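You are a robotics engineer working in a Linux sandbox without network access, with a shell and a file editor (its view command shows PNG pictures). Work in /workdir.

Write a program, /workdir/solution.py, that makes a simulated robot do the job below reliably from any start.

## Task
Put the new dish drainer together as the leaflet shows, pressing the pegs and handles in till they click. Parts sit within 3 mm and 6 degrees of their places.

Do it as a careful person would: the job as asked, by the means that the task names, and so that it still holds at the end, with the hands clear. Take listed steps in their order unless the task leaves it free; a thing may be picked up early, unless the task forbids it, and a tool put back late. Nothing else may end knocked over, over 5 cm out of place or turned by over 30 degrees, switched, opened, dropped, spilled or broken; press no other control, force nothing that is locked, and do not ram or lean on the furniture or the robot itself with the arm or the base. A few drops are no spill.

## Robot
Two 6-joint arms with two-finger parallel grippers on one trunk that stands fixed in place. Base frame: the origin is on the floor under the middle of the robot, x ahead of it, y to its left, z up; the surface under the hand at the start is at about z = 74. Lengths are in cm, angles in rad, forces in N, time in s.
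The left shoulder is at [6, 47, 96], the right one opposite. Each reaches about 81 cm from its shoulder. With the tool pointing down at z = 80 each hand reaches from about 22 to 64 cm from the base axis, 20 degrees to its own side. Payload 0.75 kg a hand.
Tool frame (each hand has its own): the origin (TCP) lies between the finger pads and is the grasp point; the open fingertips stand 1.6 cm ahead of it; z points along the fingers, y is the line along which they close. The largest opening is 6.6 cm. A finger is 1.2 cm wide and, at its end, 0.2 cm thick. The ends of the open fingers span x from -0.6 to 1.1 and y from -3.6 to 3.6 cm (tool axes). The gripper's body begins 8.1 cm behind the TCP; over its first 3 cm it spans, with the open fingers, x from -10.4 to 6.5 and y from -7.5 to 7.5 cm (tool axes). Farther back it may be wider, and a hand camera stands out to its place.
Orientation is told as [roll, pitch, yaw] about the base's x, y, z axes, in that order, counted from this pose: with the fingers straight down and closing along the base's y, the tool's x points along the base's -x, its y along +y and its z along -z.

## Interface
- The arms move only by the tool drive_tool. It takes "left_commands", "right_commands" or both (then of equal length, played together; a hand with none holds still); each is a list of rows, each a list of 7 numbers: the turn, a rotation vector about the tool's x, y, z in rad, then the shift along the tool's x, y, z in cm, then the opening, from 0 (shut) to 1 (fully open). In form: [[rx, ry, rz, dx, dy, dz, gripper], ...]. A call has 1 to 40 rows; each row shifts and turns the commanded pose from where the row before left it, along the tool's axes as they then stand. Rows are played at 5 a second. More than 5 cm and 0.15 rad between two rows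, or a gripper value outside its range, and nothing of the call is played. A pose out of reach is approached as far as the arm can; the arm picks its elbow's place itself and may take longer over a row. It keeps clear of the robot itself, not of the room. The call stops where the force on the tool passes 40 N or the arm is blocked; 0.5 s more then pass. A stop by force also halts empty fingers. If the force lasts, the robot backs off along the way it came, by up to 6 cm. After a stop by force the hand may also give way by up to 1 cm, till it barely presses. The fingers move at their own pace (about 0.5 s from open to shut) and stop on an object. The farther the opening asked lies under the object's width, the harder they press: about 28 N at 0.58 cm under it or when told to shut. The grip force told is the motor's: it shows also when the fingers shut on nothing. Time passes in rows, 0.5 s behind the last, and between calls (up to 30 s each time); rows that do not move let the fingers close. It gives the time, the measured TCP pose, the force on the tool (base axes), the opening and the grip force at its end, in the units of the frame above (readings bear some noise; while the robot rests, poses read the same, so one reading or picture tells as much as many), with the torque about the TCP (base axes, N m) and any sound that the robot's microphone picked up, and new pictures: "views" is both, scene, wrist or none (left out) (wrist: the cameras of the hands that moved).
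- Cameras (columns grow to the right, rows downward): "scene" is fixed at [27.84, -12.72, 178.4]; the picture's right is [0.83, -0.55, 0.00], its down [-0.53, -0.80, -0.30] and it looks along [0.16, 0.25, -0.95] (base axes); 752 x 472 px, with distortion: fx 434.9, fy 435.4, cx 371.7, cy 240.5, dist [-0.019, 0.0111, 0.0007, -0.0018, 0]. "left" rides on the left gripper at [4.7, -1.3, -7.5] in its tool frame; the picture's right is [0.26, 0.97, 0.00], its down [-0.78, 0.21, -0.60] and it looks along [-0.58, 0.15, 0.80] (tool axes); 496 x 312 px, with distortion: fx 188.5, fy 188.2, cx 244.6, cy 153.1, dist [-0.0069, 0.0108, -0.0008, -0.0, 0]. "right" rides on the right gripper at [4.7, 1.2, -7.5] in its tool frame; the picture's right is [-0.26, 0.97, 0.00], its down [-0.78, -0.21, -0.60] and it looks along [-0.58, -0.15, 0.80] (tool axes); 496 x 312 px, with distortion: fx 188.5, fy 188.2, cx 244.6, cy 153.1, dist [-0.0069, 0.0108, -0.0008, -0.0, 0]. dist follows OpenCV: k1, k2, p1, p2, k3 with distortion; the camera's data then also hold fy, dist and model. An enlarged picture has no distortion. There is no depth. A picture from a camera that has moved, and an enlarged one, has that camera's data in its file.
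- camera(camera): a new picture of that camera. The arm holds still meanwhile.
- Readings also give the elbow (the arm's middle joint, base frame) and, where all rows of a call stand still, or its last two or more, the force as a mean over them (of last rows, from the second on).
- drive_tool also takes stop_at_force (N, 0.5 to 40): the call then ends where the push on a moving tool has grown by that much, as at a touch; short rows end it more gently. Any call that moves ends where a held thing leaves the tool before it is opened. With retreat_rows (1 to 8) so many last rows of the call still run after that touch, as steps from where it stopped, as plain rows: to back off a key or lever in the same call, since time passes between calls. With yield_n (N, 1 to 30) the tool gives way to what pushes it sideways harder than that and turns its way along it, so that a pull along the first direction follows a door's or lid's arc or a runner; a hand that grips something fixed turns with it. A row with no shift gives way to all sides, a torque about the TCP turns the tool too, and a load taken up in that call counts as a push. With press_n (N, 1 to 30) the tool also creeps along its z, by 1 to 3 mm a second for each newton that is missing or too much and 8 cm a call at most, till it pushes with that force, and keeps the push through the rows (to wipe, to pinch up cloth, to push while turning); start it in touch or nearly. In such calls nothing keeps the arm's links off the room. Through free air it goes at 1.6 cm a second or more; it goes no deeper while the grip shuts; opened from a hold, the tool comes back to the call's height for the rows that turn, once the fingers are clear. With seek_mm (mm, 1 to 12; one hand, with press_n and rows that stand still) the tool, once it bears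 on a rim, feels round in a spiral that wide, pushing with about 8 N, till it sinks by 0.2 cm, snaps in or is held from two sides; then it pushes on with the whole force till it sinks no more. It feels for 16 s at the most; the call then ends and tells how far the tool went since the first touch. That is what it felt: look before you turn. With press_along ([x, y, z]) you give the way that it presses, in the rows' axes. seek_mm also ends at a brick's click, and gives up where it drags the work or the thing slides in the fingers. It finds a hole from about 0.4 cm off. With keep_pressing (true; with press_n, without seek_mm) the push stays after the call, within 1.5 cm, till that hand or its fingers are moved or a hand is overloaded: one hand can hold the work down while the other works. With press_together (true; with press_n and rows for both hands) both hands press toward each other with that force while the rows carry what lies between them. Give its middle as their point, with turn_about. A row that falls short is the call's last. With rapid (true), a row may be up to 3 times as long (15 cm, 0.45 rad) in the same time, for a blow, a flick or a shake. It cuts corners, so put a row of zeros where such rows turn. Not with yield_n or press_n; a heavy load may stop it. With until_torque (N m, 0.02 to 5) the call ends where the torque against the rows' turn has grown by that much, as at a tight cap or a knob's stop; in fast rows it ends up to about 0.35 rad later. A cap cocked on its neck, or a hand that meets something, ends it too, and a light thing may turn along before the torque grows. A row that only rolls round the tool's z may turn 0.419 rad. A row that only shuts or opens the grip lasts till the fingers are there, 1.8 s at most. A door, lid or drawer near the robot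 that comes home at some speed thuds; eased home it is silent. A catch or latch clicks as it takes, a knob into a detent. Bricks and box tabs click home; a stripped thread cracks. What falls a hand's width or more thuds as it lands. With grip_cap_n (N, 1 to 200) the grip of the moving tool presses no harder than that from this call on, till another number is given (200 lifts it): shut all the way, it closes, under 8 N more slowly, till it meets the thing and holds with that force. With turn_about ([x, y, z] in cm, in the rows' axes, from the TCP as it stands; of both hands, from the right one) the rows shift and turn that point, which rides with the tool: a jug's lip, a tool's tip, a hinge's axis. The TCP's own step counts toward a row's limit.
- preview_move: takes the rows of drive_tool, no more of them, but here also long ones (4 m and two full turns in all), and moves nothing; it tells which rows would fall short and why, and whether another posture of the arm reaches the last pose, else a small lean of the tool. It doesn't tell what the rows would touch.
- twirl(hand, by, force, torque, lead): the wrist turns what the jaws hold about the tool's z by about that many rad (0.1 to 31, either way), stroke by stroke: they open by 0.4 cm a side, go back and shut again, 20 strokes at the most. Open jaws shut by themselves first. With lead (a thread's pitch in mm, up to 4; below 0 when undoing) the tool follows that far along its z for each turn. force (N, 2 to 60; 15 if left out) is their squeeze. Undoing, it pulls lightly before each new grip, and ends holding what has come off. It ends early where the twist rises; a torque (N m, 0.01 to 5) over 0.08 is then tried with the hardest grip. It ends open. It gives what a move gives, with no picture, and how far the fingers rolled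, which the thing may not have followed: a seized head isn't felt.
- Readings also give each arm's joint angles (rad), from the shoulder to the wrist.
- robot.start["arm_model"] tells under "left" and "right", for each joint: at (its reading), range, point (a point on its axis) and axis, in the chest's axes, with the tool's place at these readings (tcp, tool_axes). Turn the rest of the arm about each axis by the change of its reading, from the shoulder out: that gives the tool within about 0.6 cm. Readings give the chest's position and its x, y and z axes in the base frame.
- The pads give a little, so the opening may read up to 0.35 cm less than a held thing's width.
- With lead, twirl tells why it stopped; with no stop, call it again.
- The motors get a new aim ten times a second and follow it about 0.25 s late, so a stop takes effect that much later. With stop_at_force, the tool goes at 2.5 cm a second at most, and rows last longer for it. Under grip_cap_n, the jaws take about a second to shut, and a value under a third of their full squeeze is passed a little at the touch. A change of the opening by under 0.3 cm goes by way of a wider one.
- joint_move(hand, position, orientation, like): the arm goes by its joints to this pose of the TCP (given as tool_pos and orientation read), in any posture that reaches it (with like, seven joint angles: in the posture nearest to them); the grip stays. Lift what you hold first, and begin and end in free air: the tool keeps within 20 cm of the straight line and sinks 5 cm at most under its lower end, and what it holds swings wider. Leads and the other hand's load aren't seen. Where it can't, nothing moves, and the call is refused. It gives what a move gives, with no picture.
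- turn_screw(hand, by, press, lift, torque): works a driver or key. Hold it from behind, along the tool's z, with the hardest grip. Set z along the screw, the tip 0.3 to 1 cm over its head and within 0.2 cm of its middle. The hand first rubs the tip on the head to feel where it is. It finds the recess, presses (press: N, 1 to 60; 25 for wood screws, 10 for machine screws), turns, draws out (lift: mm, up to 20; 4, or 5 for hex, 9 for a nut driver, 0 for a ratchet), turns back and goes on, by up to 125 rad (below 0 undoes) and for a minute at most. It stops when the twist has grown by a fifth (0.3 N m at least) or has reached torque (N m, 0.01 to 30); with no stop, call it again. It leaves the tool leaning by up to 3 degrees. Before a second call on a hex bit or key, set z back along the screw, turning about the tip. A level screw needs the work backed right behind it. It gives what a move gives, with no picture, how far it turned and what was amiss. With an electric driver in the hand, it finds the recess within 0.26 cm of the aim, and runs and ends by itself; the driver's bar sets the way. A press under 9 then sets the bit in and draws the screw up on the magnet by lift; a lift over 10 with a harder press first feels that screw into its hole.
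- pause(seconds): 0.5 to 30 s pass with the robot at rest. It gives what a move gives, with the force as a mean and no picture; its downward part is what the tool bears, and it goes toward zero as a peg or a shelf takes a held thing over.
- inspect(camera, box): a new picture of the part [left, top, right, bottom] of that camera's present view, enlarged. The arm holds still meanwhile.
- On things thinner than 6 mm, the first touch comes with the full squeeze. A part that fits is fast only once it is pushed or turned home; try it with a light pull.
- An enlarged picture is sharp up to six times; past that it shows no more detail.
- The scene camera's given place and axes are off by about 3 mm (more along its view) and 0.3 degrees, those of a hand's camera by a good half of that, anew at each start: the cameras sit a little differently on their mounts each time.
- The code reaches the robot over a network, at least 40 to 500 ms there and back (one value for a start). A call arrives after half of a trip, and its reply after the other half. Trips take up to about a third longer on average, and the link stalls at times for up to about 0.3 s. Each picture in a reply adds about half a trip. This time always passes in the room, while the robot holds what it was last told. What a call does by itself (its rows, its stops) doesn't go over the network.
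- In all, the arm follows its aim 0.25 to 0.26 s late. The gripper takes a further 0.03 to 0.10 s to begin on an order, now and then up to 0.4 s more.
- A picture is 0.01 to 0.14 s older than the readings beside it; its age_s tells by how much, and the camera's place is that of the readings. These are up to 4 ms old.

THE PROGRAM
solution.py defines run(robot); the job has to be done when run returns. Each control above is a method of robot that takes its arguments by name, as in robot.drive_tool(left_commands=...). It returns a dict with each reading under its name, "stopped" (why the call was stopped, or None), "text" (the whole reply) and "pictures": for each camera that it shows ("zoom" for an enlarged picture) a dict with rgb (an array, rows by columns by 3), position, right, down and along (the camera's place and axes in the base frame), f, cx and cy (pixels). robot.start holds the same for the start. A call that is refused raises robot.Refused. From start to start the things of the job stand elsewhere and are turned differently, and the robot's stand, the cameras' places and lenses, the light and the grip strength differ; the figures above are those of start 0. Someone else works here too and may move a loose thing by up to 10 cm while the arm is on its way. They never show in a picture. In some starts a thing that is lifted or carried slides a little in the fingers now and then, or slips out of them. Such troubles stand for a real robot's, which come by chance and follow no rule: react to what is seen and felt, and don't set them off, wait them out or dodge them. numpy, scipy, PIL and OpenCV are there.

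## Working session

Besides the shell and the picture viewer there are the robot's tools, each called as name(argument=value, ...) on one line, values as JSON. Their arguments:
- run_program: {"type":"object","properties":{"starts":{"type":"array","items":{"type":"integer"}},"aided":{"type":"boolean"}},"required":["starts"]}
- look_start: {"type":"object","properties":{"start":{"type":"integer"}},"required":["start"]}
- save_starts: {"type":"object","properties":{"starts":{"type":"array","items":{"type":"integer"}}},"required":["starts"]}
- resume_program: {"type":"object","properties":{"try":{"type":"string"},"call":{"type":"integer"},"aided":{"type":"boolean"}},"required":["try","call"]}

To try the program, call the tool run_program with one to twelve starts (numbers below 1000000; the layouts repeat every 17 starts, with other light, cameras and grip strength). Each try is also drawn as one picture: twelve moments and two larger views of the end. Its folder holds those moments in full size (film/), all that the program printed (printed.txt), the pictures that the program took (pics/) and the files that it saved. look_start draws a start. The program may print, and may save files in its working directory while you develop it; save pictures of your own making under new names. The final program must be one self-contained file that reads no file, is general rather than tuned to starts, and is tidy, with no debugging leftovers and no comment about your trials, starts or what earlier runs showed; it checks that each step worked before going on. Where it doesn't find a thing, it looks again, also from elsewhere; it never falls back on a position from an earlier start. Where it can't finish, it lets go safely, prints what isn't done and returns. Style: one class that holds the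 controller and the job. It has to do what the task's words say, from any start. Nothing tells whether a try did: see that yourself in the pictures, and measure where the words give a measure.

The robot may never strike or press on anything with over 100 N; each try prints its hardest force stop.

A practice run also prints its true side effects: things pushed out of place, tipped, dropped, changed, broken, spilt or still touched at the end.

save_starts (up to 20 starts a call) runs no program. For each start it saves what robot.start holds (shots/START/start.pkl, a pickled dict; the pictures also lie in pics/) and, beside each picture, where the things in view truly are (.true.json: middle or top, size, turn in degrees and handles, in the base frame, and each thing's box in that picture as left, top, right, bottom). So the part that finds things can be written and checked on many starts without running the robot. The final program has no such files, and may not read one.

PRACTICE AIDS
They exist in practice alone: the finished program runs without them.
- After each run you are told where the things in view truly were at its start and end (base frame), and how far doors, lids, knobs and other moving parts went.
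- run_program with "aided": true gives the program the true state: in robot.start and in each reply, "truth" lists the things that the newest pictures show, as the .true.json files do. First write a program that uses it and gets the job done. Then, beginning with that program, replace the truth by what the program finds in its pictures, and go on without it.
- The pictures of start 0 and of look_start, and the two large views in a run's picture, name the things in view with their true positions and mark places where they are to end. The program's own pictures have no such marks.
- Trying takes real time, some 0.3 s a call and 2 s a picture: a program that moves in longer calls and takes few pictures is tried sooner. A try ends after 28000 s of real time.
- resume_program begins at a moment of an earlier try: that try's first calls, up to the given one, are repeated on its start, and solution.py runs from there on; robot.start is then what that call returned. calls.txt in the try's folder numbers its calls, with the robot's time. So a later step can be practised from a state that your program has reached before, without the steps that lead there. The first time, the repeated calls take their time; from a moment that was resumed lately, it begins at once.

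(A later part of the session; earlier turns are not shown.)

```bash
cd /workdir/dev; cat c_vision.py d_arm.py
```

```text
# ---------------------------------------------------------------- pictures


def make_view(picture):
    """An undistorted picture with its camera's pose and the channels in which edges are sought."""
    T = np.eye(4)
    T[:3, :3] = Rotation.from_matrix(np.column_stack([picture[k] for k in ("right", "down", "along")])).as_matrix()
    T[:3, 3] = picture["position"]
    rgb = picture["rgb"].astype(np.float32)
    r, g, b = cv2.split(rgb)
    channels = [np.log(0.4 * g + 0.6 * b + 30),
                1.5 * np.clip((r - g) / (r + g + 20), 0.1, 0.6),
                1.5 * np.clip((g - r) / (r + g + 20), 0.0, 0.5),
                np.log(r + 30),
                4 * np.log(b + 200) - 2 * np.log(r + 200),
                2 * np.log(r + 30) - 1.2 * np.log(b + 30)]
    return SimpleNamespace(T=T, f=picture["f"], centre=np.array([picture["cx"], picture["cy"]]), rgb=rgb,
                           channels=channels, slopes={}, fits=[], hidden=np.zeros(r.shape, np.uint8), fingers=None)


def slopes(view, blur):
    """Gradients (channel, row, column, 2) of the view at this blur, scaled to the height of a step."""
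    if blur not in view.slopes:
        soft = [cv2.GaussianBlur(c, (0, 0), blur) for c in view.channels]
        gain = 2.5 * math.hypot(blur, 0.9) / 8
        view.slopes[blur] = np.stack([np.dstack([cv2.Sobel(c, -1, 1, 0), cv2.Sobel(c, -1, 0, 1)]) for c in soft]) * gain
    return view.slopes[blur]


def project(view, points):
    """Pixels and depths of points."""
    q = (np.asarray(points, float) - view.T[:3, 3]) @ view.T[:3, :3]
    depth = np.maximum(q[..., 2], 0.5)
    return view.centre + view.f * q[..., :2] / depth[..., None], depth


def lookup(image, pixels, outside=0):
    """The image's values at the nearest pixels."""
    x, y = np.rint(np.clip(pixels, -1, 9999)).astype(int).T
    inside = (x >= 0) & (y >= 0) & (x < image.shape[1]) & (y < image.shape[0])
    return np.where(inside, image[np.where(inside, y, 0), np.where(inside, x, 0)], outside).T


def paint_hull(mask, pixels):
    corners = np.rint(np.clip(pixels, -8000, 8000) * 8).astype(np.int32)
    cv2.fillConvexPoly(mask, cv2.convexHull(corners), 1, shift=3)


def silhouette(view, kind, T, whole=True):
    """The pixels that the thing covers, or its rods alone."""
    mask = np.zeros_like(view.hidden)
    form = SHAPES[kind]
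    for corners in form.blocks * whole:
        pixels, depth = project(view, carry(T, corners))
        if depth.min() > 1:
            paint_hull(mask, pixels)
    if len(form.rods):
        centres = carry(T, form.rods[:, :3])
        across = unit(np.cross(centres - view.T[:3, 3], view.T[:3, 1]))
        other = unit(np.cross(across, centres - view.T[:3, 3]))
        angles = np.arange(12)[:, None, None] * math.pi / 6
        pixels, depth = project(view, centres + form.rods[:, 6:7] * (np.cos(angles) * across + np.sin(angles) * other))
        for k in np.flatnonzero(depth.min(axis=0) > 1):
            paint_hull(mask, pixels[:, k])
    return mask


def grown(mask, pixels):
    size = 2 * max(1, round(pixels)) + 1
    return cv2.dilate(mask, np.ones((size, size), np.uint8))


def edges_of(view, kind, T, hidden=None, above=-1.0):
    """The edges that a thing at T shows in the view: point, tangent, way to the brighter side (own axes), channel."""
    form = SHAPES[kind]
    eye = carry(inverse(T), view.T[:3, 3])
    e = form.edges
    sight = unit(eye - e[:, :3])
    first, second = (e[:, 6:9] * sight).sum(1) > 0.06, (e[:, 9:12] * sight).sum(1) > 0.06
    both, outline = first & second, (first != second) & (e[:, 20] > 0)
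    contrast = np.where(both, e[:, 18] - e[:, 19], np.where(e[:, 21] >= 0, 1, np.where(first, e[:, 18], e[:, 19]) - FLOOR))
    side = np.where(first[:, None], e[:, 12:15], e[:, 15:18]) * np.sign(contrast)[:, None]
    channel = np.where(both, e[:, 22], np.maximum(e[:, 21], LIGHT))
    rows = [np.column_stack([e[:, :6], side, channel, outline])[(both | outline) & (contrast != 0)]]
    r = form.rods
    sight = unit(eye - r[:, :3])
    across = np.cross(r[:, 3:6], sight)
    slant = np.linalg.norm(across, axis=1)
    sides = [(r[slant > 0.12], sign * unit(across[slant > 0.12])) for sign in (-1, 1)]
    for k in np.flatnonzero((slant[1:-1] < np.minimum(slant[:-2], slant[2:]) - 1e-4) & (slant[1:-1] < 0.14)) + 1:
        sides.append((r[[k] * 24], unit(np.cross(ring(1, 1, 1, 0.26)[1], sight[k]))))
    for centres, out in sides:
        along = unit(np.cross(out, eye - centres[:, :3]))
        rows.append(np.column_stack([centres[:, :3] + centres[:, 6:7] * out, along, -out, centres[:, 7], np.ones(len(out))]))
    rows = np.vstack(rows)
    pixels, normals, depth = edge_pixels(view, rows, T)
    covered = view.hidden if hidden is None else view.hidden | hidden
    keep = (lookup(covered, pixels + 3 * normals, 1) == 0) & (lookup(covered, pixels - 3 * normals, 1) == 0)
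    keep &= (depth > 2) & (rows[:, 2] > above)
    if form.blocks:
        keep &= (rows[:, 10] == 0) | (lookup(silhouette(view, kind, T, kind != "handle"), pixels - 2.5 * normals) == 0)
    rows = rows[keep]
    if view.fingers:
        mount, opening = view.fingers
        rays = mount[:3, 3] + np.linspace(0.25, 0.97, 30)[:, None, None] * (carry(mount @ inverse(view.T) @ T, rows[:, :3]) - mount[:3, 3])
        rows = rows[hand_gaps(rays, opening + 0.24 * (1.6 - rays[..., 2]))[:2].min(axis=(0, 1)) > 0]
    if len(form.boxes):
        ray = eye - rows[:, None, :3]
        ray[np.abs(ray) < 1e-6] = 1e-6
        a, b = (form.boxes[:, :3] + 0.04 - rows[:, None, :3]) / ray, (form.boxes[:, 3:] - 0.04 - rows[:, None, :3]) / ray
        enter, leave = np.minimum(a, b).max(2), np.maximum(a, b).min(2)
        rows = rows[~((enter < leave) & (enter > 0)).any(1)]
    return rows


def edge_pixels(view, rows, T):
    """Pixels of the edges, their normals in the picture (toward the brighter side) and their depths."""
    points = carry(T, rows[:, :3])
    pixels, depth = project(view, points)
    along = project(view, points + 0.02 * rows[:, 3:6] @ T[:3, :3].T)[0] - pixels
    side = project(view, points + 0.02 * rows[:, 6:9] @ T[:3, :3].T)[0] - pixels
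    normals = unit(along[:, ::-1] * [1, -1])
    return pixels, normals * np.where((normals * side).sum(1) < 0, -1, 1)[:, None], depth


def match_edges(view, rows, T, reach):
    """For each edge: its pixel, its normal, the way along that to the best edge in the picture, and that one's weight."""
    pixels, normals, _ = edge_pixels(view, rows, T)
    blur = 2.0 if reach > 7 else 1.0
    ways = np.arange(-math.ceil(reach) - 1, math.ceil(reach) + 2)
    probes = (pixels[:, None] + ways[None, :, None] * normals[:, None]).astype(np.float32)
    found = np.zeros(probes.shape, np.float32)
    for channel in np.unique(rows[:, 9]).astype(int):
        mine = rows[:, 9] == channel
        found[mine] = cv2.remap(slopes(view, blur)[channel], probes[mine], None, cv2.INTER_LINEAR)
    rise = (found * normals[:, None]).sum(2)
    rise = np.where(rows[:, 9:10] == PALE, np.abs(rise), rise)
    straight = rise > 0.88 * np.linalg.norm(found, axis=2)
    left, mid, right = rise[:, :-2], rise[:, 1:-1], rise[:, 2:]
    worth = np.clip((mid - 0.03) / 0.12, 0, 1) * straight[:, 1:-1] * (mid >= left) * (mid > right)
    best = np.argmax(worth * np.sqrt(np.clip(mid, 0, 0.6)) * np.exp(-(ways[1:-1] / reach) ** 2), axis=1)
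    k = np.arange(len(rows)), best
    fine = 0.5 * (left[k] - right[k]) / np.minimum(left[k] - 2 * mid[k] + right[k], -1e-6)
    return pixels, normals, ways[1:-1][best] + np.clip(fine, -0.5, 0.5), worth[k]


def edge_rates(view, rows, T, normals, pivot):
    """How far each edge moves along its normal for a shift, and a turn about the pivot (outer axes)."""
    points = carry(T, rows[:, :3])
    pixels, depth = project(view, points)
    slant = ((pixels - view.centre) * normals).sum(1) / view.f
    rate = np.column_stack([normals, -slant]) @ view.T[:3, :3].T * (view.f / depth)[:, None]
    return np.hstack([rate, np.cross(points - pivot, rate)])


def refine(view, rows, T, prior, spread, reaches):
    """Moves T till its edges lie on the picture's. prior: the expected pose's frame (T's own at that pose, pivot) and spread."""
    expected, frame = prior
    axes = np.kron(np.eye(2), frame[:3, :3])
    stiffness = axes @ np.diag(1 / np.square(spread)) @ axes.T
    offset = inverse(expected) @ frame
    for reach in reaches:
        _, normals, way, weight = match_edges(view, rows, T, reach)
        here = T @ offset
        rates, gone = edge_rates(view, rows, T, normals, here[:3, 3]), step_between(frame, here)
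        step, scale = np.zeros(6), max(0.7, reach / 4)
        for soft in (2.0, 1.4, 1.0, 1.0):
            w = weight / (1 + ((way - rates @ step) / (soft * scale)) ** 2) ** 2 / (2.5 * scale) ** 2
            step = np.linalg.solve(rates.T * w @ rates + stiffness, rates.T * w @ way - stiffness @ gone)
        T = moved(here, step) @ inverse(offset)
    return T


def agreement(view, rows, T):
    """The share of the edges that the picture shows in their places."""
    if len(rows) < 12:
        return 0.0
    _, _, way, weight = match_edges(view, rows, T, 2.5)
    return float(np.mean(np.sqrt(weight) * np.exp(-(way / 1.5) ** 2)))


def hide_fingers(view, tool, opening):
    """Marks the pixels of a hand's view that its own fingers cover."""
    wedge = [(x, y, z) for z, xs, ys in ((1.65, (-0.4, 0.9), (0, 0.3)), (-4.4, (-2.6, 2.7), (0, 2.2))) for x in xs for y in ys]
    root = [(x, y, z) for z, xs in ((-4.0, (-3.0, 2.5)), (-5.0, (-3.0, 2.9)), (-6.6, (-3.0, 2.3))) for x in xs for y in (0, 4.4)]
    for side in (-1, 1):
        for corners in (wedge, root):
            paint_hull(view.hidden, project(view, carry(tool, (np.array(corners) + [0, opening / 2, 0]) * [1, side, 1]))[0])
    view.hidden = grown(view.hidden, 2)


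def grid(*axes):
    return np.stack(np.meshgrid(*axes, indexing="ij"), -1).reshape(-1, len(axes))


def span(reach, step):
    count = math.floor(reach / step + 0.5)
    return np.arange(-count, count + 1) * step


def likely_steps(view, rows, T, pivot, steps, slack, count):
    """Those few of the steps (shift, turn about the pivot) that best lay the edges within slack pixels of the picture's."""
    rows = rows[np.random.default_rng(0).permutation(len(rows))[:260]]
    _, normals, _ = edge_pixels(view, rows, T)
    sectors = np.rint(np.arctan2(normals[:, 1], normals[:, 0]) * 8 / math.pi).astype(int) % 16
    kinds, index = np.unique(rows[:, 9].astype(int) * 16 + sectors, return_inverse=True)
    maps = []
    for kind in kinds:
        slope = slopes(view, 1.3)[kind // 16]
        rise = slope @ np.float32([math.cos(kind * math.pi / 8), math.sin(kind * math.pi / 8)])
        rise = np.abs(rise) if kind // 16 == PALE else rise
        fit = np.clip((rise - 0.04) / 0.2, 0, 1) * (rise > 0.92 * cv2.magnitude(slope[..., 0].copy(), slope[..., 1].copy()))
        fit = cv2.GaussianBlur(cv2.dilate(fit, np.ones((2 * slack - 1,) * 2, np.uint8)), (0, 0), slack / 2)
        fit -= 0.7 * cv2.blur(fit, (10 * slack + 1,) * 2)
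        maps.append(cv2.copyMakeBorder(np.where(view.hidden > 0, np.float32(0), fit), 1, 1, 1, 1, cv2.BORDER_CONSTANT, value=0))
    maps, arms, scores = np.array(maps), (carry(T, rows[:, :3]) - pivot).astype(np.float32), []
    for chunk in np.array_split(steps, len(steps) // 1500 + 1):
        turns = (view.T[:3, :3].T @ Rotation.from_rotvec(chunk[:, 3:]).as_matrix()).astype(np.float32)
        q = turns @ arms.T + ((pivot + chunk[:, :3] - view.T[:3, 3]) @ view.T[:3, :3]).astype(np.float32)[:, :, None]
        scale = view.f / np.maximum(q[:, 2], 0.5)
        x = np.clip(q[:, 0] * scale + view.centre[0] + 1.5, 0, maps.shape[2] - 1).astype(np.int32)
        y = np.clip(q[:, 1] * scale + view.centre[1] + 1.5, 0, maps.shape[1] - 1).astype(np.int32)
        scores.append(maps[index, y, x].mean(1))
    scores, best = np.concatenate(scores), []
    middle = arms[:: max(1, len(arms) // 6)]
    places = steps[:, None, :3] + np.cross(steps[:, None, 3:], middle)
    apart = 4 * slack * np.linalg.norm(middle.mean(0) + pivot - view.T[:3, 3]) / view.f
    for _ in range(count):
        k = int(np.argmax(scores))
        best.append(steps[k])
        scores[np.linalg.norm(places - places[k], axis=2).max(1) < apart] = -9
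    return best


def about(pivot, step):
    """The motion that turns about the pivot and shifts, as a pose."""
    return pose(pivot + step[:3], step[3:]) @ pose(-pivot)


def scene_edges(view, things, others=()):
    """The edges of several things (kind, pose, height above which it shows) in the base frame, as far as nothing hides them."""
    eye, rows = view.T[:3, 3], []
    covers = [(np.linalg.norm(T[:3, 3] - eye), silhouette(view, kind, T)) for kind, T, _ in [*things, *others]]
    for k, (kind, T, above) in enumerate(things):
        hidden = np.zeros_like(view.hidden)
        for j, (far, cover) in enumerate(covers):
            if j != k and (far < covers[k][0] or not SHAPES[kind].blocks):
                hidden |= cover
        mine = edges_of(view, kind, T, hidden, above)
        mine[:, :9] = (mine[:, :9].reshape(-1, 3) @ T[:3, :3].T).reshape(-1, 9)
        mine[:, :3] += T[:3, 3]
        rows.append(mine)
    return np.vstack(rows)


def register(view, things, others, frame, spread, steps=None, slack=4):
    """The motion that lays the things on the view, and how well. It is a small one in the frame, or near one of the steps."""
    still, pivot = np.eye(4), frame[:3, 3]
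    rows = scene_edges(view, things, others)
    if len(rows) < 12:
        return still, 0.0
    tries = [still]
    if steps is not None:
        tries += [about(pivot, step) for step in likely_steps(view, rows, still, pivot, steps, slack, 4)]
    tries = [refine(view, rows, E, (still, frame), spread, (10, 7, 5, 3)) for E in tries]
    E = max(tries, key=lambda E: agreement(view, rows, E))
    camera, view.T = view.T, inverse(E) @ view.T
    rows = scene_edges(view, things, others)
    view.T = camera
    E = refine(view, rows, E, (still, frame), spread, (4, 3, 2, 2))
    view.fits.append((rows, E))
    return E, agreement(view, rows, E)


# ---------------------------------------------------------------- the arms

SHOULDER = dict(left=np.array([6.0, 47.0, 96.0]), right=np.array([6.0, -47.0, 96.0]))
UPPER_ARM, FOREARM, HAND, STRETCHED = 30.6, 30.0, 20.0, 59.6
FULL_OPENING = 6.6
STIFFNESS = np.array([90, 240, 230, 25, 80, 10])  # N m per rad
# The robot keeps this hull of the hand (tool axes) out of its own body, which ends at this x and this z.
HULL = np.vstack([grid([-1.8, 1.8], [-4.2, 4.2], [1.6]), grid([-3, 3], [-6.2, 6.2], [-2.5, -6]), grid([-3, 6.8], [-6.2, 6.2], [-8.3])])
BODY_ENDS = np.array([[18.3], [84.4]])


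def wrist_of(hand, T):
    """The wrist's place from the shoulder, for one tool pose or an array of them."""
    return T[..., :3, 3] - HAND * T[..., :3, 2] - SHOULDER[hand]


def joints_of(hand, T):
    """Joint angles (first axis) that give the tool this pose, with the elbow up; the arm is stretched where it is too far."""
    x, y, z = np.moveaxis(wrist_of(hand, T), -1, 0)
    far = np.minimum(np.sqrt(x * x + y * y + z * z), STRETCHED)
    bend = np.arccos((far ** 2 - UPPER_ARM ** 2 - FOREARM ** 2) / (2 * UPPER_ARM * FOREARM))
    waist = np.arctan2(y, x)
    lift = np.arctan2(np.hypot(x, y), z) - np.arctan2(FOREARM * np.sin(bend), UPPER_ARM + FOREARM * np.cos(bend))
    c, s, down, out = (a[..., None] for a in (np.cos(waist), np.sin(waist), np.cos(lift + bend), np.sin(lift + bend)))
    ahead, aside = c * T[..., 0, :3] + s * T[..., 1, :3], c * T[..., 1, :3] - s * T[..., 0, :3]
    under, along = down * ahead - out * T[..., 2, :3], out * ahead + down * T[..., 2, :3]
    return np.array([waist, lift, bend, np.arctan2(aside[..., 2], under[..., 2]), np.arccos(np.clip(along[..., 2], -1, 1)),
                     np.arctan2(along[..., 1], -along[..., 0])])


def strain(hand, T, margin=0.0):
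    """A cost that is below 1 where the arm reaches the pose with room to spare."""
    q = joints_of(hand, T)
    far = np.linalg.norm(wrist_of(hand, T), axis=-1) + margin
    shares = [(far - 54) / 5, (30 - far) / 4, (abs(q[5]) - 2.3) / 0.5, (abs(q[3]) - 0.9) / 0.5, (0.8 - q[4]) / 0.4, (q[4] - 1.85) / 0.25]
    return np.max(shares, axis=0).clip(0) ** 4


def body_gap(T):
    """How far the hand stays from the robot's body, for one tool pose or an array of them."""
    return (T[..., ::2, :3] @ HULL.T + T[..., ::2, 3:] - BODY_ENDS).max(-2).min(-1)


def pose_of(hand, q):
    """The tool's pose at these joint angles."""
    return (flat(*SHOULDER[hand], q[0]) @ pose(turn=(0, q[1], 0)) @ pose((0, 0, UPPER_ARM), (0, q[2], 0))
            @ flat(0, 0, FOREARM, q[3]) @ pose(turn=(0, q[4], 0)) @ flat(0, 0, HAND, q[5]))


def joint_rates(hand, q):
    """The tool's step (rows) for a turn of each joint (columns)."""
    T = pose_of(hand, q)
    return np.column_stack([step_between(T, pose_of(hand, q + nudge)) for nudge in np.eye(6) * 1e-5]) / 1e-5


def play(q):
    """How far each joint's aim must lead before the joint follows, in rad. The shoulder's grows with its load."""
    out = UPPER_ARM * math.sin(q[1]) + FOREARM * math.sin(q[1] + q[2])
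    return np.array([0.003, 0.00026 * max(out, 25), 0.006, 0.004, 0.0035, 0.0035])


def tool_pose(place, orientation):
    T = pose(place)
    T[:3, :3] = Rotation.from_euler("xyz", orientation).as_matrix()
    return T @ TOOL_DOWN


def bearing(hand, T):
    x, y, _ = T[:3, 3] - SHOULDER[hand]
    return math.atan2(y, x)


def line(hand, A, B, pace):
    """Poses from A (left out) straight to B, turning the way that the wrist can."""
    ends = []
    for T in (A, B):
        angles = Rotation.from_matrix((T @ TOOL_DOWN)[:3, :3]).as_euler("xyz")
        angles[2] = bearing(hand, T) + wrap(angles[2] - bearing(hand, T))
        ends.append(np.r_[T[:3, 3], angles])
    way = ends[1] - ends[0]
    count = max(1, math.ceil(np.linalg.norm(way[:3]) / pace), math.ceil(np.linalg.norm(way[3:]) / (0.03 * pace)))
    return [tool_pose(*np.split(ends[0] + way * k / count, 2)) for k in range(1, count + 1)]


def rows_through(aims, opening):
    """The rows of drive_tool that lead from the first aim through the others."""
    rows = []
    for A, B in zip(aims, aims[1:]):
        step = inverse(A) @ B
        count = max(1, math.ceil(np.linalg.norm(step[:3, 3]) / 4.9), math.ceil(np.linalg.norm(turn_of(step)) / 0.145))
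        turn, shift = turn_of(step) / count, step[:3, 3] / count
        for k in range(count):
            rows.append([*turn.tolist(), *(shift @ pose(turn=k * turn)[:3, :3]).tolist(), min(1.0, max(0.0, opening / FULL_OPENING))])
    return rows


def hide_arm(view, hand, tool, elbow):
    """Marks the pixels of the scene camera's view that this arm covers."""
    joints = [(SHOULDER[hand] - 12 * UP, 11), (SHOULDER[hand], 5.5), (elbow, 6.8), (carry(tool, -HAND * UP), 5),
              (carry(tool, (-2.5, 0, -11)), 9.5), (tool[:3, 3], 3.5)]
    circle = ring(1, 1, 1, 0.4)[1] @ view.T[:3, :3].T
    for pair in zip(joints, joints[1:]):
        paint_hull(view.hidden, project(view, np.vstack([np.add(centre, radius * circle) for centre, radius in pair]))[0])


def hand_gaps(points, opening):
    """How far points (tool axes) lie outside the fingers, their roots, their rail, the camera and the gripper's body."""
    x, y, z = np.moveaxis(points, -1, 0)
    out, back, wide = np.abs(y) - opening / 2, 1.6 - z, np.abs(x - 0.25)
    pieces = [(-back, -out, 0.93 * (out - 0.2 - 0.39 * back), 0.95 * (wide - 0.6 - 0.34 * back), wide - 2.7, out - 4.4),
              (z + 4.1, wide - 2.7, -out, out - 4.4),
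              (z + 6.5, wide - 3.0, np.abs(y) - 7.5),
              (z + 6.4, np.abs(x - 4.7) - 2.0, np.abs(y) - 3.4),
              (z + 8.1, x - 6.5, -10.4 - x, np.abs(y) - 7.5)]
    return np.array([np.max(piece, axis=0) for piece in pieces])


def clearance(tool, opening, balls):
    """The gap between the hand and the nearest of these balls (centre, radius)."""
    near = balls[np.abs(balls[:, :3] - tool[:3, 3]).max(1) < 18]
    return float((hand_gaps((near[:, :3] - tool[:3, 3]) @ tool[:3, :3], opening) - near[:, 3]).min(initial=9))
```

```bash
cd /workdir/dev; cat e_survey.py e_zplan.py
```

```text
# ---------------------------------------------------------------- the table from above

CELL = 0.5
MAP_X, MAP_Y = np.arange(12, 88, CELL), np.arange(-66, 70, CELL)
PLANAR = [1.5, 1.5, 0.02, 0.001, 0.001, 0.1]


def from_above(view, image, height):
    """An image of the view, laid out on the map's cells at this height over the table."""
    pixels = project(view, grid(MAP_X, MAP_Y, [TABLE_Z + height]))[0].reshape(len(MAP_X), -1, 2)
    return cv2.remap(image.astype(np.float32), pixels.astype(np.float32), None, cv2.INTER_LINEAR)


def colours(view):
    """Masks of the view's wood, greys, tray colour, red and teal. The wood's own colour sets the white balance."""
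    r, g, b = cv2.split(np.log(cv2.GaussianBlur(view.rgb, (0, 0), 0.7) + 8))
    warm, yellow = r - g, g - b
    brown = (warm > 0.2) & (warm < 0.6) & (yellow > 0.1)
    warm, yellow = warm - np.median(warm[brown]) + 0.35, yellow - np.median(yellow[brown]) + 0.25
    light = np.exp(g - np.median(g[brown]))
    red, teal = (warm > 0.7) | ((warm > 0.14) & (yellow < 0.1) & (light < 0.65)), warm < -0.3
    return SimpleNamespace(wood=(warm > 0.24) & ~red & (yellow > 0.1), grey=(np.abs(warm) < 0.14) & (np.abs(yellow) < 0.13),
                           tray=(warm < 0.23) & ~teal & (yellow > 0.17), red=red, teal=teal, light=light)


def table_edge(view, masks):
    """How far ahead the table begins."""
    middle = np.abs(MAP_Y) < 55
    wood = from_above(view, masks.wood * masks.light, 0)[:, middle].mean(1)
    rise = wood[3:] - wood[:-3]
    return float(MAP_X[np.argmax(rise[: len(rise) * 2 // 5])] + 1.5 * CELL)


def peaks(scores, count, apart):
    """The best few cells (x, y, layer) of scores (layer, x, y) that lie apart from each other."""
    layers, best, found = scores.argmax(0), scores.max(0), []
    for _ in range(count):
        i, j = np.unravel_index(np.argmax(best), best.shape)
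        found.append((MAP_X[i], MAP_Y[j], layers[i, j]))
        best[np.hypot(MAP_X[:, None] - MAP_X[i], MAP_Y - MAP_Y[j]) < apart] = -9
    return found


def dish_guesses(view, masks, kind, edge):
    """Poses on the table at which a patch of the dish's colour and size lies, either way round."""
    own = masks.grey if kind == "base" else masks.tray
    patch = from_above(view, np.where(view.hidden, 0.4, own + 0.5 * (masks.red | masks.teal)), 1.0) * (MAP_X[:, None] > BODY_ENDS[0])
    half = SHAPES[kind].edges[:, :2].max(0)
    cells, yaws, scores = grid(span(23, CELL), span(23, CELL), [0]), np.radians(np.arange(0, 180, 4)), []
    for yaw in yaws:
        out = (np.abs(carry(flat(0, 0, 0, -yaw), cells)[:, :2]) - half).max(1).reshape(int(math.sqrt(len(cells))), -1)
        inside, border, around = out < 0, (out < 0) & (out > -2), (out > 0) & (out < 2)
        kernel = 0.5 * inside / inside.sum() + 0.5 * border / border.sum() - 0.7 * around / around.sum()
        scores.append(cv2.filter2D(patch, -1, kernel.astype(np.float32)) - (MAP_X[:, None] < edge + 4))
    return [flat(x, y, TABLE_Z, yaws[k] + flip) for x, y, k in peaks(np.array(scores), 3, 12) for flip in (0, math.pi)]


def cup_guesses(view, masks):
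    """Places at which something red of a cup's size stands."""
    layers = [cv2.blur(from_above(view, masks.red, height), (9, 9)) for height in (1.0, 3.5, 6.0, 8.8)]
    beyond = np.minimum(*[cv2.blur(from_above(view, masks.red, height), (9, 9)) for height in (-5.0, 14.5)])
    scores = 0.5 * np.mean(layers, axis=0) + 0.5 * np.min(layers, axis=0) - 0.1 * beyond
    return [(x, y) for x, y, _ in peaks(scores[None], 6, 5.5) if scores[MAP_X == x, MAP_Y == y] > 0.45]


def fit_flat(view, host, contents, T, others=(), shift=1.5, turn=0.07, slack=2):
    """Lays a thing that stands on the table, with what it holds, on a view of the scene camera."""
    things = [(host, T, -1)] + [(kind, T @ at, 1.15) for kind, at in contents]
    steps = grid(*[span(shift, max(0.3, shift / 10))] * 2, [0], [0], [0], span(turn, 0.025 if contents or host != "cup" else 0.1))
    E, score = register(view, things, others, T, PLANAR, steps, slack)
    T = E @ T
    shown = 1 - lookup(view.hidden, project(view, carry(T, SHAPES[host].edges[:, :3]))[0], 1).mean()
    return flat(*T[:3, 3], yaw_of(T)), score * min(1, shown / 0.4)


def find_dish(view, masks, name, contents, last, edge):
    """The pose of the base or of a tray, sought first where it last stood, then round that place, then anywhere; and how well it fits."""
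    fits = [fit_flat(view, name, contents, T) for T in last]
    if not fits or fits[0][1] < 0.5:
        fits += [fit_flat(view, name, contents, T, (), 4.5, 0.25, 3) for T in last]
    if not fits or fits[-1][1] < 0.5:
        for T in dish_guesses(view, masks, name, edge):
            fits.append(fit_flat(view, name, contents, T))
            if fits[-1][1] > 0.5:
                break
    return max(fits, key=lambda fit: fit[1])


def distances(cells):
    """How far each cell of the map lies from these cells; inside them it is negative."""
    cells = cv2.morphologyEx(cells.astype(np.uint8), cv2.MORPH_OPEN, np.ones((4, 4), np.uint8))
    return CELL * (cv2.distanceTransform(1 - cells, cv2.DIST_L2, 5) - cv2.distanceTransform(cells, cv2.DIST_L2, 5))


def ground(view, masks, things, edge):
    """Two maps: how far each cell lies from anything but these things (kind, pose), and how far bare table is seen round it.

    Greys near the table's edge are the floor's or the robot's. What is not seen counts as free only in the table's front part.
    """
    known = np.zeros_like(view.hidden)
    for kind, T in things:
        paint_hull(known, project(view, carry(T, np.vstack([SHAPES[kind].edges[:, :3], SHAPES[kind].rods[:, :3]])))[0])
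    strange = from_above(view, ~masks.wood & (grown(known, 4) == 0) & (masks.light > 0.3), 0) > 0.5
    unseen = [from_above(view, view.hidden == 0, height) < 0.5 for height in (0, 9.5)]
    floor = (grown((from_above(view, masks.grey, 0) > 0.5).astype(np.uint8), 2) > 0) & (MAP_X[:, None] < edge + 25)
    ahead = MAP_X[:, None] - edge
    return distances(np.where(unseen[0], ahead > 42, strange & ~floor & (ahead > 2))), distances(strange | unseen[0] | unseen[1] | (ahead < 0))


# ---------------------------------------------------------------- grasps

# Per kind: height of the grip on the part, its width there, the opening to come with and the one to let go with.
GRIP = dict(tall=(8.95, 0.7, 2.8, 1.3), low=(6.15, 0.7, 2.8, 1.2), handle=(6.0, 0.9, 3.0, 1.6), peg=(7.2, 1.2, 3.4, 2.4), cup=(7.4, 5.2, 6.6, 6.1))
# Parts travel this far above their seats.
CARRY = 10.9


def grasps(kind):
    """Tool poses in the part's frame by style and turn, and a cost for each style. The tool leans with its camera's side down."""
    count = dict(peg=12, cup=4).get(kind, 2)
    styles = grid([0, 0.2, 0.36, 0.5, 0.64][kind == "handle":], [0, -0.12, 0.12] if kind in ("tall", "low") else [0])
    poses = [[flat(0, 0, GRIP[kind][0], 2 * math.pi * k / count) @ pose((0 if kind == "peg" else -2.4 * lean, 0, 0), (roll, 0, 0))
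              @ pose(turn=(0, -lean, 0)) @ TOOL_DOWN @ pose((-0.25, 0, -0.7)) for k in range(count)] for lean, roll in styles]
    return np.array(poses), 0.5 * styles[:, 0] + 12 * styles[:, 0] ** 4 + np.abs(styles[:, 1])


GRASPS = {kind: grasps(kind) for kind in GRIP}

# The base is moved by a grip across its rim and the wall of an empty socket: place, turn and width of such grips.
RIM_GRIPS = [(x, -8.875, 0, 5.25) for x in (-10.8, -3.6, 3.6, 10.8)] + [(x, 0, QUARTER, 2.8) for x in (-15.6, 15.6)] + [(9.5, 10.665, 0, 1.67)]
# For each way to hold the base: the tool's pose in the base's frame, the width and the lean.
HOLDS = [(flat(x, y, 0.75, turn + flip) @ pose((0, 0, 0.6 * lean), (0, -lean, 0)) @ TOOL_DOWN @ pose((-0.25, 0, -1.6)), width, lean)
         for x, y, turn, width in RIM_GRIPS for flip in (0, math.pi) for lean in (0, 0.35)]


def seat_pose(seat):
    _, x, y, turn = seat
    return flat(x, y, FLOOR_Z, turn)


def balls_of(things):
    """Balls (centre, radius) that cover the upper parts of these things (kind, pose)."""
    return np.vstack([np.zeros((0, 4))] + [np.column_stack([carry(T, SHAPES[kind].balls[:, :3]), SHAPES[kind].balls[:, 3]]) for kind, T in things])


def crowding(tools, opening, balls):
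    """For each of the tool's poses, a cost for the hand's coming near the balls."""
    gaps = np.reshape([clearance(T, opening, balls) for T in tools.reshape(-1, 4, 4)], tools.shape[:-2])
    return (np.maximum(1.2 - gaps, 0) / 0.9) ** 2 + 20 * (gaps < 0)


# ---------------------------------------------------------------- where the base should stand

SHIFT_STEP, TURN_STEP, TURNS = 1.25, math.pi / 24, 48
NEVER = 1e4


def over_table(poses, points):
    """Where points of a level frame lie (pose, point, x and y) at each of its poses."""
    return np.tensordot(poses[:, :2, [0, 1, 3]], np.column_stack([points[:, :2], np.ones(len(points))]), (2, 1)).transpose(0, 2, 1)


def at_cells(image, points):
    """A map's values under the points."""
    i = np.clip((points[..., 0] - MAP_X[0]) / CELL + 0.5, 0, len(MAP_X) - 1).astype(int)
    j = np.clip((points[..., 1] - MAP_Y[0]) / CELL + 0.5, 0, len(MAP_Y) - 1).astype(int)
    return image[i, j]


def gaps_to(T, half, radius):
    """How far each cell of the map lies outside a rounded rectangle."""
    out = np.abs(carry(inverse(T), grid(MAP_X, MAP_Y, [0]))[:, :2]) - half + radius
    return (np.linalg.norm(out.clip(0), axis=1) + out.max(1).clip(None, 0) - radius).reshape(len(MAP_X), -1)


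def height_map(balls, trays):
    """For each cell, the height that the hand has to stay above."""
    heights = np.zeros((len(MAP_X), len(MAP_Y)), np.float32)
    for T in trays:
        heights[gaps_to(T, (14.5, 11.5), 1.8) < 0.2] = TABLE_Z + 1.5
    for x, y, z, radius in balls[np.argsort(balls[:, 2])]:
        centre = round((y - MAP_Y[0]) / CELL), round((x - MAP_X[0]) / CELL)
        cv2.circle(heights, centre, round((radius + 1.3) / CELL), z + radius + 0.8, -1)
    return heights


def bumps(bases, tool, opening, heights):
    """At which poses of the base the hand, at this pose in the base's frame, comes under the heights."""
    out = opening / 2
    points = carry(tool, np.vstack([grid([0.25], [-out - 0.3, out + 0.3], [1.5]), grid([-1.3, 1.8], [-out - 1.3, out + 1.3], [-1.3]),
                                    grid([-2.4, 0, 2.9], [-out - 4.4, -out - 2, out + 2, out + 4.4], [-4.1]),
                                    grid([-2.7, 3.2], span(7.5, 2.5), [-6.5]), grid([6.7], span(3.4, 2.2), [-6.4]), grid([6.5], span(7.5, 2.5), [-8.1])]))
    points = points[TABLE_Z + points[:, 2] < heights.max()]
    return (TABLE_Z + points[:, 2] < at_cells(heights, over_table(bases, points))).any(1)


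def base_lattice(base, trays, gaps, bounds, cups, edge):
    """The poses that the base can take: poses, the present one's number, pairs of neighbours, the cost of each such move and of each pose.

    gaps, bounds and cups: maps of the distances to what it should not touch, to what it must stay out of, and to the cups.
    It costs most to brush a tray on a way toward that tray's middle, for the base would take it along.
    """
    xs, ys = base[0, 3] + span(30, SHIFT_STEP), base[1, 3] + span(30, SHIFT_STEP)
    xs = xs[(xs >= min(edge + 9, base[0, 3])) & (xs <= max(edge + 30, base[0, 3]))]
    cells = grid(xs, ys, yaw_of(base) + TURN_STEP * np.arange(TURNS))
    poses = np.tile(np.eye(4), (len(cells), 1, 1))
    poses[:, :3, :3] = Rotation.from_rotvec(cells[:, 2:] * UP).as_matrix()
    poses[:, :3, 3] = cells * [1, 1, 0] + TABLE_Z * UP
    outlines = over_table(poses, ring(17, 11.5, 1.65, 1.5)[0])
    gap, bound = at_cells(gaps, outlines).min(1), at_cells(bounds, outlines).min(1)
    here = np.argmin(np.abs(poses - base).sum((1, 2)))
    free = bound >= min(0, bound[here])
    number = np.where(free, np.cumsum(free) - 1, -1).reshape(len(xs), len(ys), TURNS)
    overhang = np.maximum(edge - outlines[free, :, 0].min(1), 0)
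    unease = 0.1 * np.maximum(0.8 - gap[free], 0) + 0.002 * overhang ** 2
    toll = 1 + np.maximum(1.2 - gap[free], 0) ** 2 + 1.5 * (at_cells(cups, outlines[free]).min(1) < 2) + 0.015 * overhang ** 2
    padded, pairs, costs = np.pad(number, ((1, 1), (1, 1), (0, 0)), constant_values=-1), [], []
    for i, j, k in np.delete(grid(*[[-1, 0, 1]] * 3), 13, axis=0):
        other = np.roll(padded, (i, j, k), (0, 1, 2))[1:-1, 1:-1]
        both = (number >= 0) & (other >= 0)
        pairs.append(np.column_stack([number[both], other[both]]))
        costs.append(0.012 * math.hypot(SHIFT_STEP * i, SHIFT_STEP * j, 14 * TURN_STEP * k) * toll[pairs[-1]].sum(1))
    pairs, costs, outlines = np.vstack(pairs), np.concatenate(costs), outlines[free]
    for T in trays:
        near, far = at_cells(gaps_to(T, (14.5, 11.5), 1.8), outlines), np.linalg.norm(outlines - T[:2, 3], axis=2)
        point = near.argmin(1)[pairs[:, 1]]
        costs += 0.7 * np.maximum(1.4 - near[pairs[:, 1], point], 0) * np.maximum(far[pairs[:, 0], point] - far[pairs[:, 1], point], 0)
    return SimpleNamespace(poses=poses[free], here=number.ravel()[here], pairs=pairs, costs=costs, unease=unease, overhang=overhang)


def hold_graph(lattice, heights, effort):
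    """Nodes: each pose of the base, free and then in each hold that a hand can have on it. Links: taking hold, letting go and dragging."""
    count = len(lattice.poses)
    holds, states, links = [(None, -1)], [np.arange(count)], []
    for hand in SHOULDER:
        for k, (G, width, lean) in enumerate(HOLDS):
            cost = effort(hand, lattice.poses @ G, 0, 1.0)
            able = np.flatnonzero(cost < 1)
            able = able[~bumps(lattice.poses[able], G, width, heights)]
            node = np.full(count, -1)
            node[able] = sum(map(len, states)) + np.arange(len(able))
            ends = able[~bumps(lattice.poses[able], G, width + 1.3, heights)]
            ends_cost = 0.7 + lean + cost[ends]
            pairs = node[lattice.pairs]
            both = (pairs >= 0).all(1)
            links += [np.column_stack([a, b, ends_cost, np.full(len(ends), k)]) for a, b in ((ends, node[ends]), (node[ends], ends))]
            links.append(np.column_stack([pairs[both], lattice.costs[both] * (1 + cost[lattice.pairs[both, 0]]), np.full(both.sum(), k)]))
            holds += [(hand, k)]
            states.append(able)
    return SimpleNamespace(links=np.vstack(links), state=np.concatenate(states), hold=np.repeat(np.arange(len(holds)), list(map(len, states))), holds=holds)


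def after_drags(graph, costs, filled):
    """The least cost of each pose if the base may first be dragged, with these seats filled; and the node from which each node is reached."""
    balls = balls_of([(seat[0], seat_pose(seat)) for seat in filled])
    usable = np.array([clearance(G, width + 1.3, balls) > 0.6 and all(math.dist(seat[1:3], G[:2, 3]) > 3 for seat in filled) for G, width, _ in HOLDS])
    a, b, cost, _ = graph.links[usable[graph.links[:, 3].astype(int)]].T
    source, known, cost = len(graph.state), np.flatnonzero(costs < NEVER), cost * (1 + len(filled) / 14)
    matrix = csr_matrix((np.r_[cost, costs[known] + 1], (np.r_[a, np.full(len(known), source)], np.r_[b, known])), (source + 1,) * 2)
    least, before = dijkstra(matrix, indices=source, return_predecessors=True)
    return least[: len(costs)] - 1, before


def cheapest_course(lattice, graph, steps, filled, seating, reluctance):
    """The drags and seatings that finish the job.

    steps: for each, the orders of (seat, part) that it may be done in. seating gives the cost of one for each pose of the base.
    reluctance: what it costs more to begin with a drag.
    """
    elsewhere = np.arange(len(lattice.poses)) != lattice.here
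    costs, history = np.where(elsewhere, np.inf, 0), []
    for orders in steps:
        first, tried = after_drags(graph, costs, filled), []
        if not history:
            first[0][elsewhere] += reluctance
        for order in orders:
            done, trail = list(filled), []
            for seat, part in order:
                if not trail:
                    mine, before = first
                elif seat[0] in ("tall", "low"):
                    before = None
                else:
                    mine, before = after_drags(graph, mine, done)
                mine = mine + seating(seat, part, done)
                done.append(seat)
                trail.append((seat, part, before))
            tried.append((mine, trail))
        costs, filled = np.min([mine for mine, _ in tried], axis=0), done
        history.append(tried)
    costs = costs + 0.3 * np.maximum(lattice.overhang - 1, 0)
    node, course = int(np.argmin(costs)), []
    total = costs[node]
    for tried in history[::-1] if total < NEVER else []:
        for seat, part, before in min(tried, key=lambda option: option[0][node])[1][::-1]:
            course.append(SimpleNamespace(seat=seat, part=part, path=[]))
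            while before is not None and before[node] < len(graph.state):
                held, node = graph.hold[node], before[node]
                if graph.hold[node] and not held:
                    hand, k = graph.holds[graph.hold[node]]
                    course.append(SimpleNamespace(seat=None, hand=hand, hold=HOLDS[k], path=[]))
                if graph.hold[node]:
                    course[-1].path.insert(0, lattice.poses[graph.state[node]])
    return course[::-1], total
```

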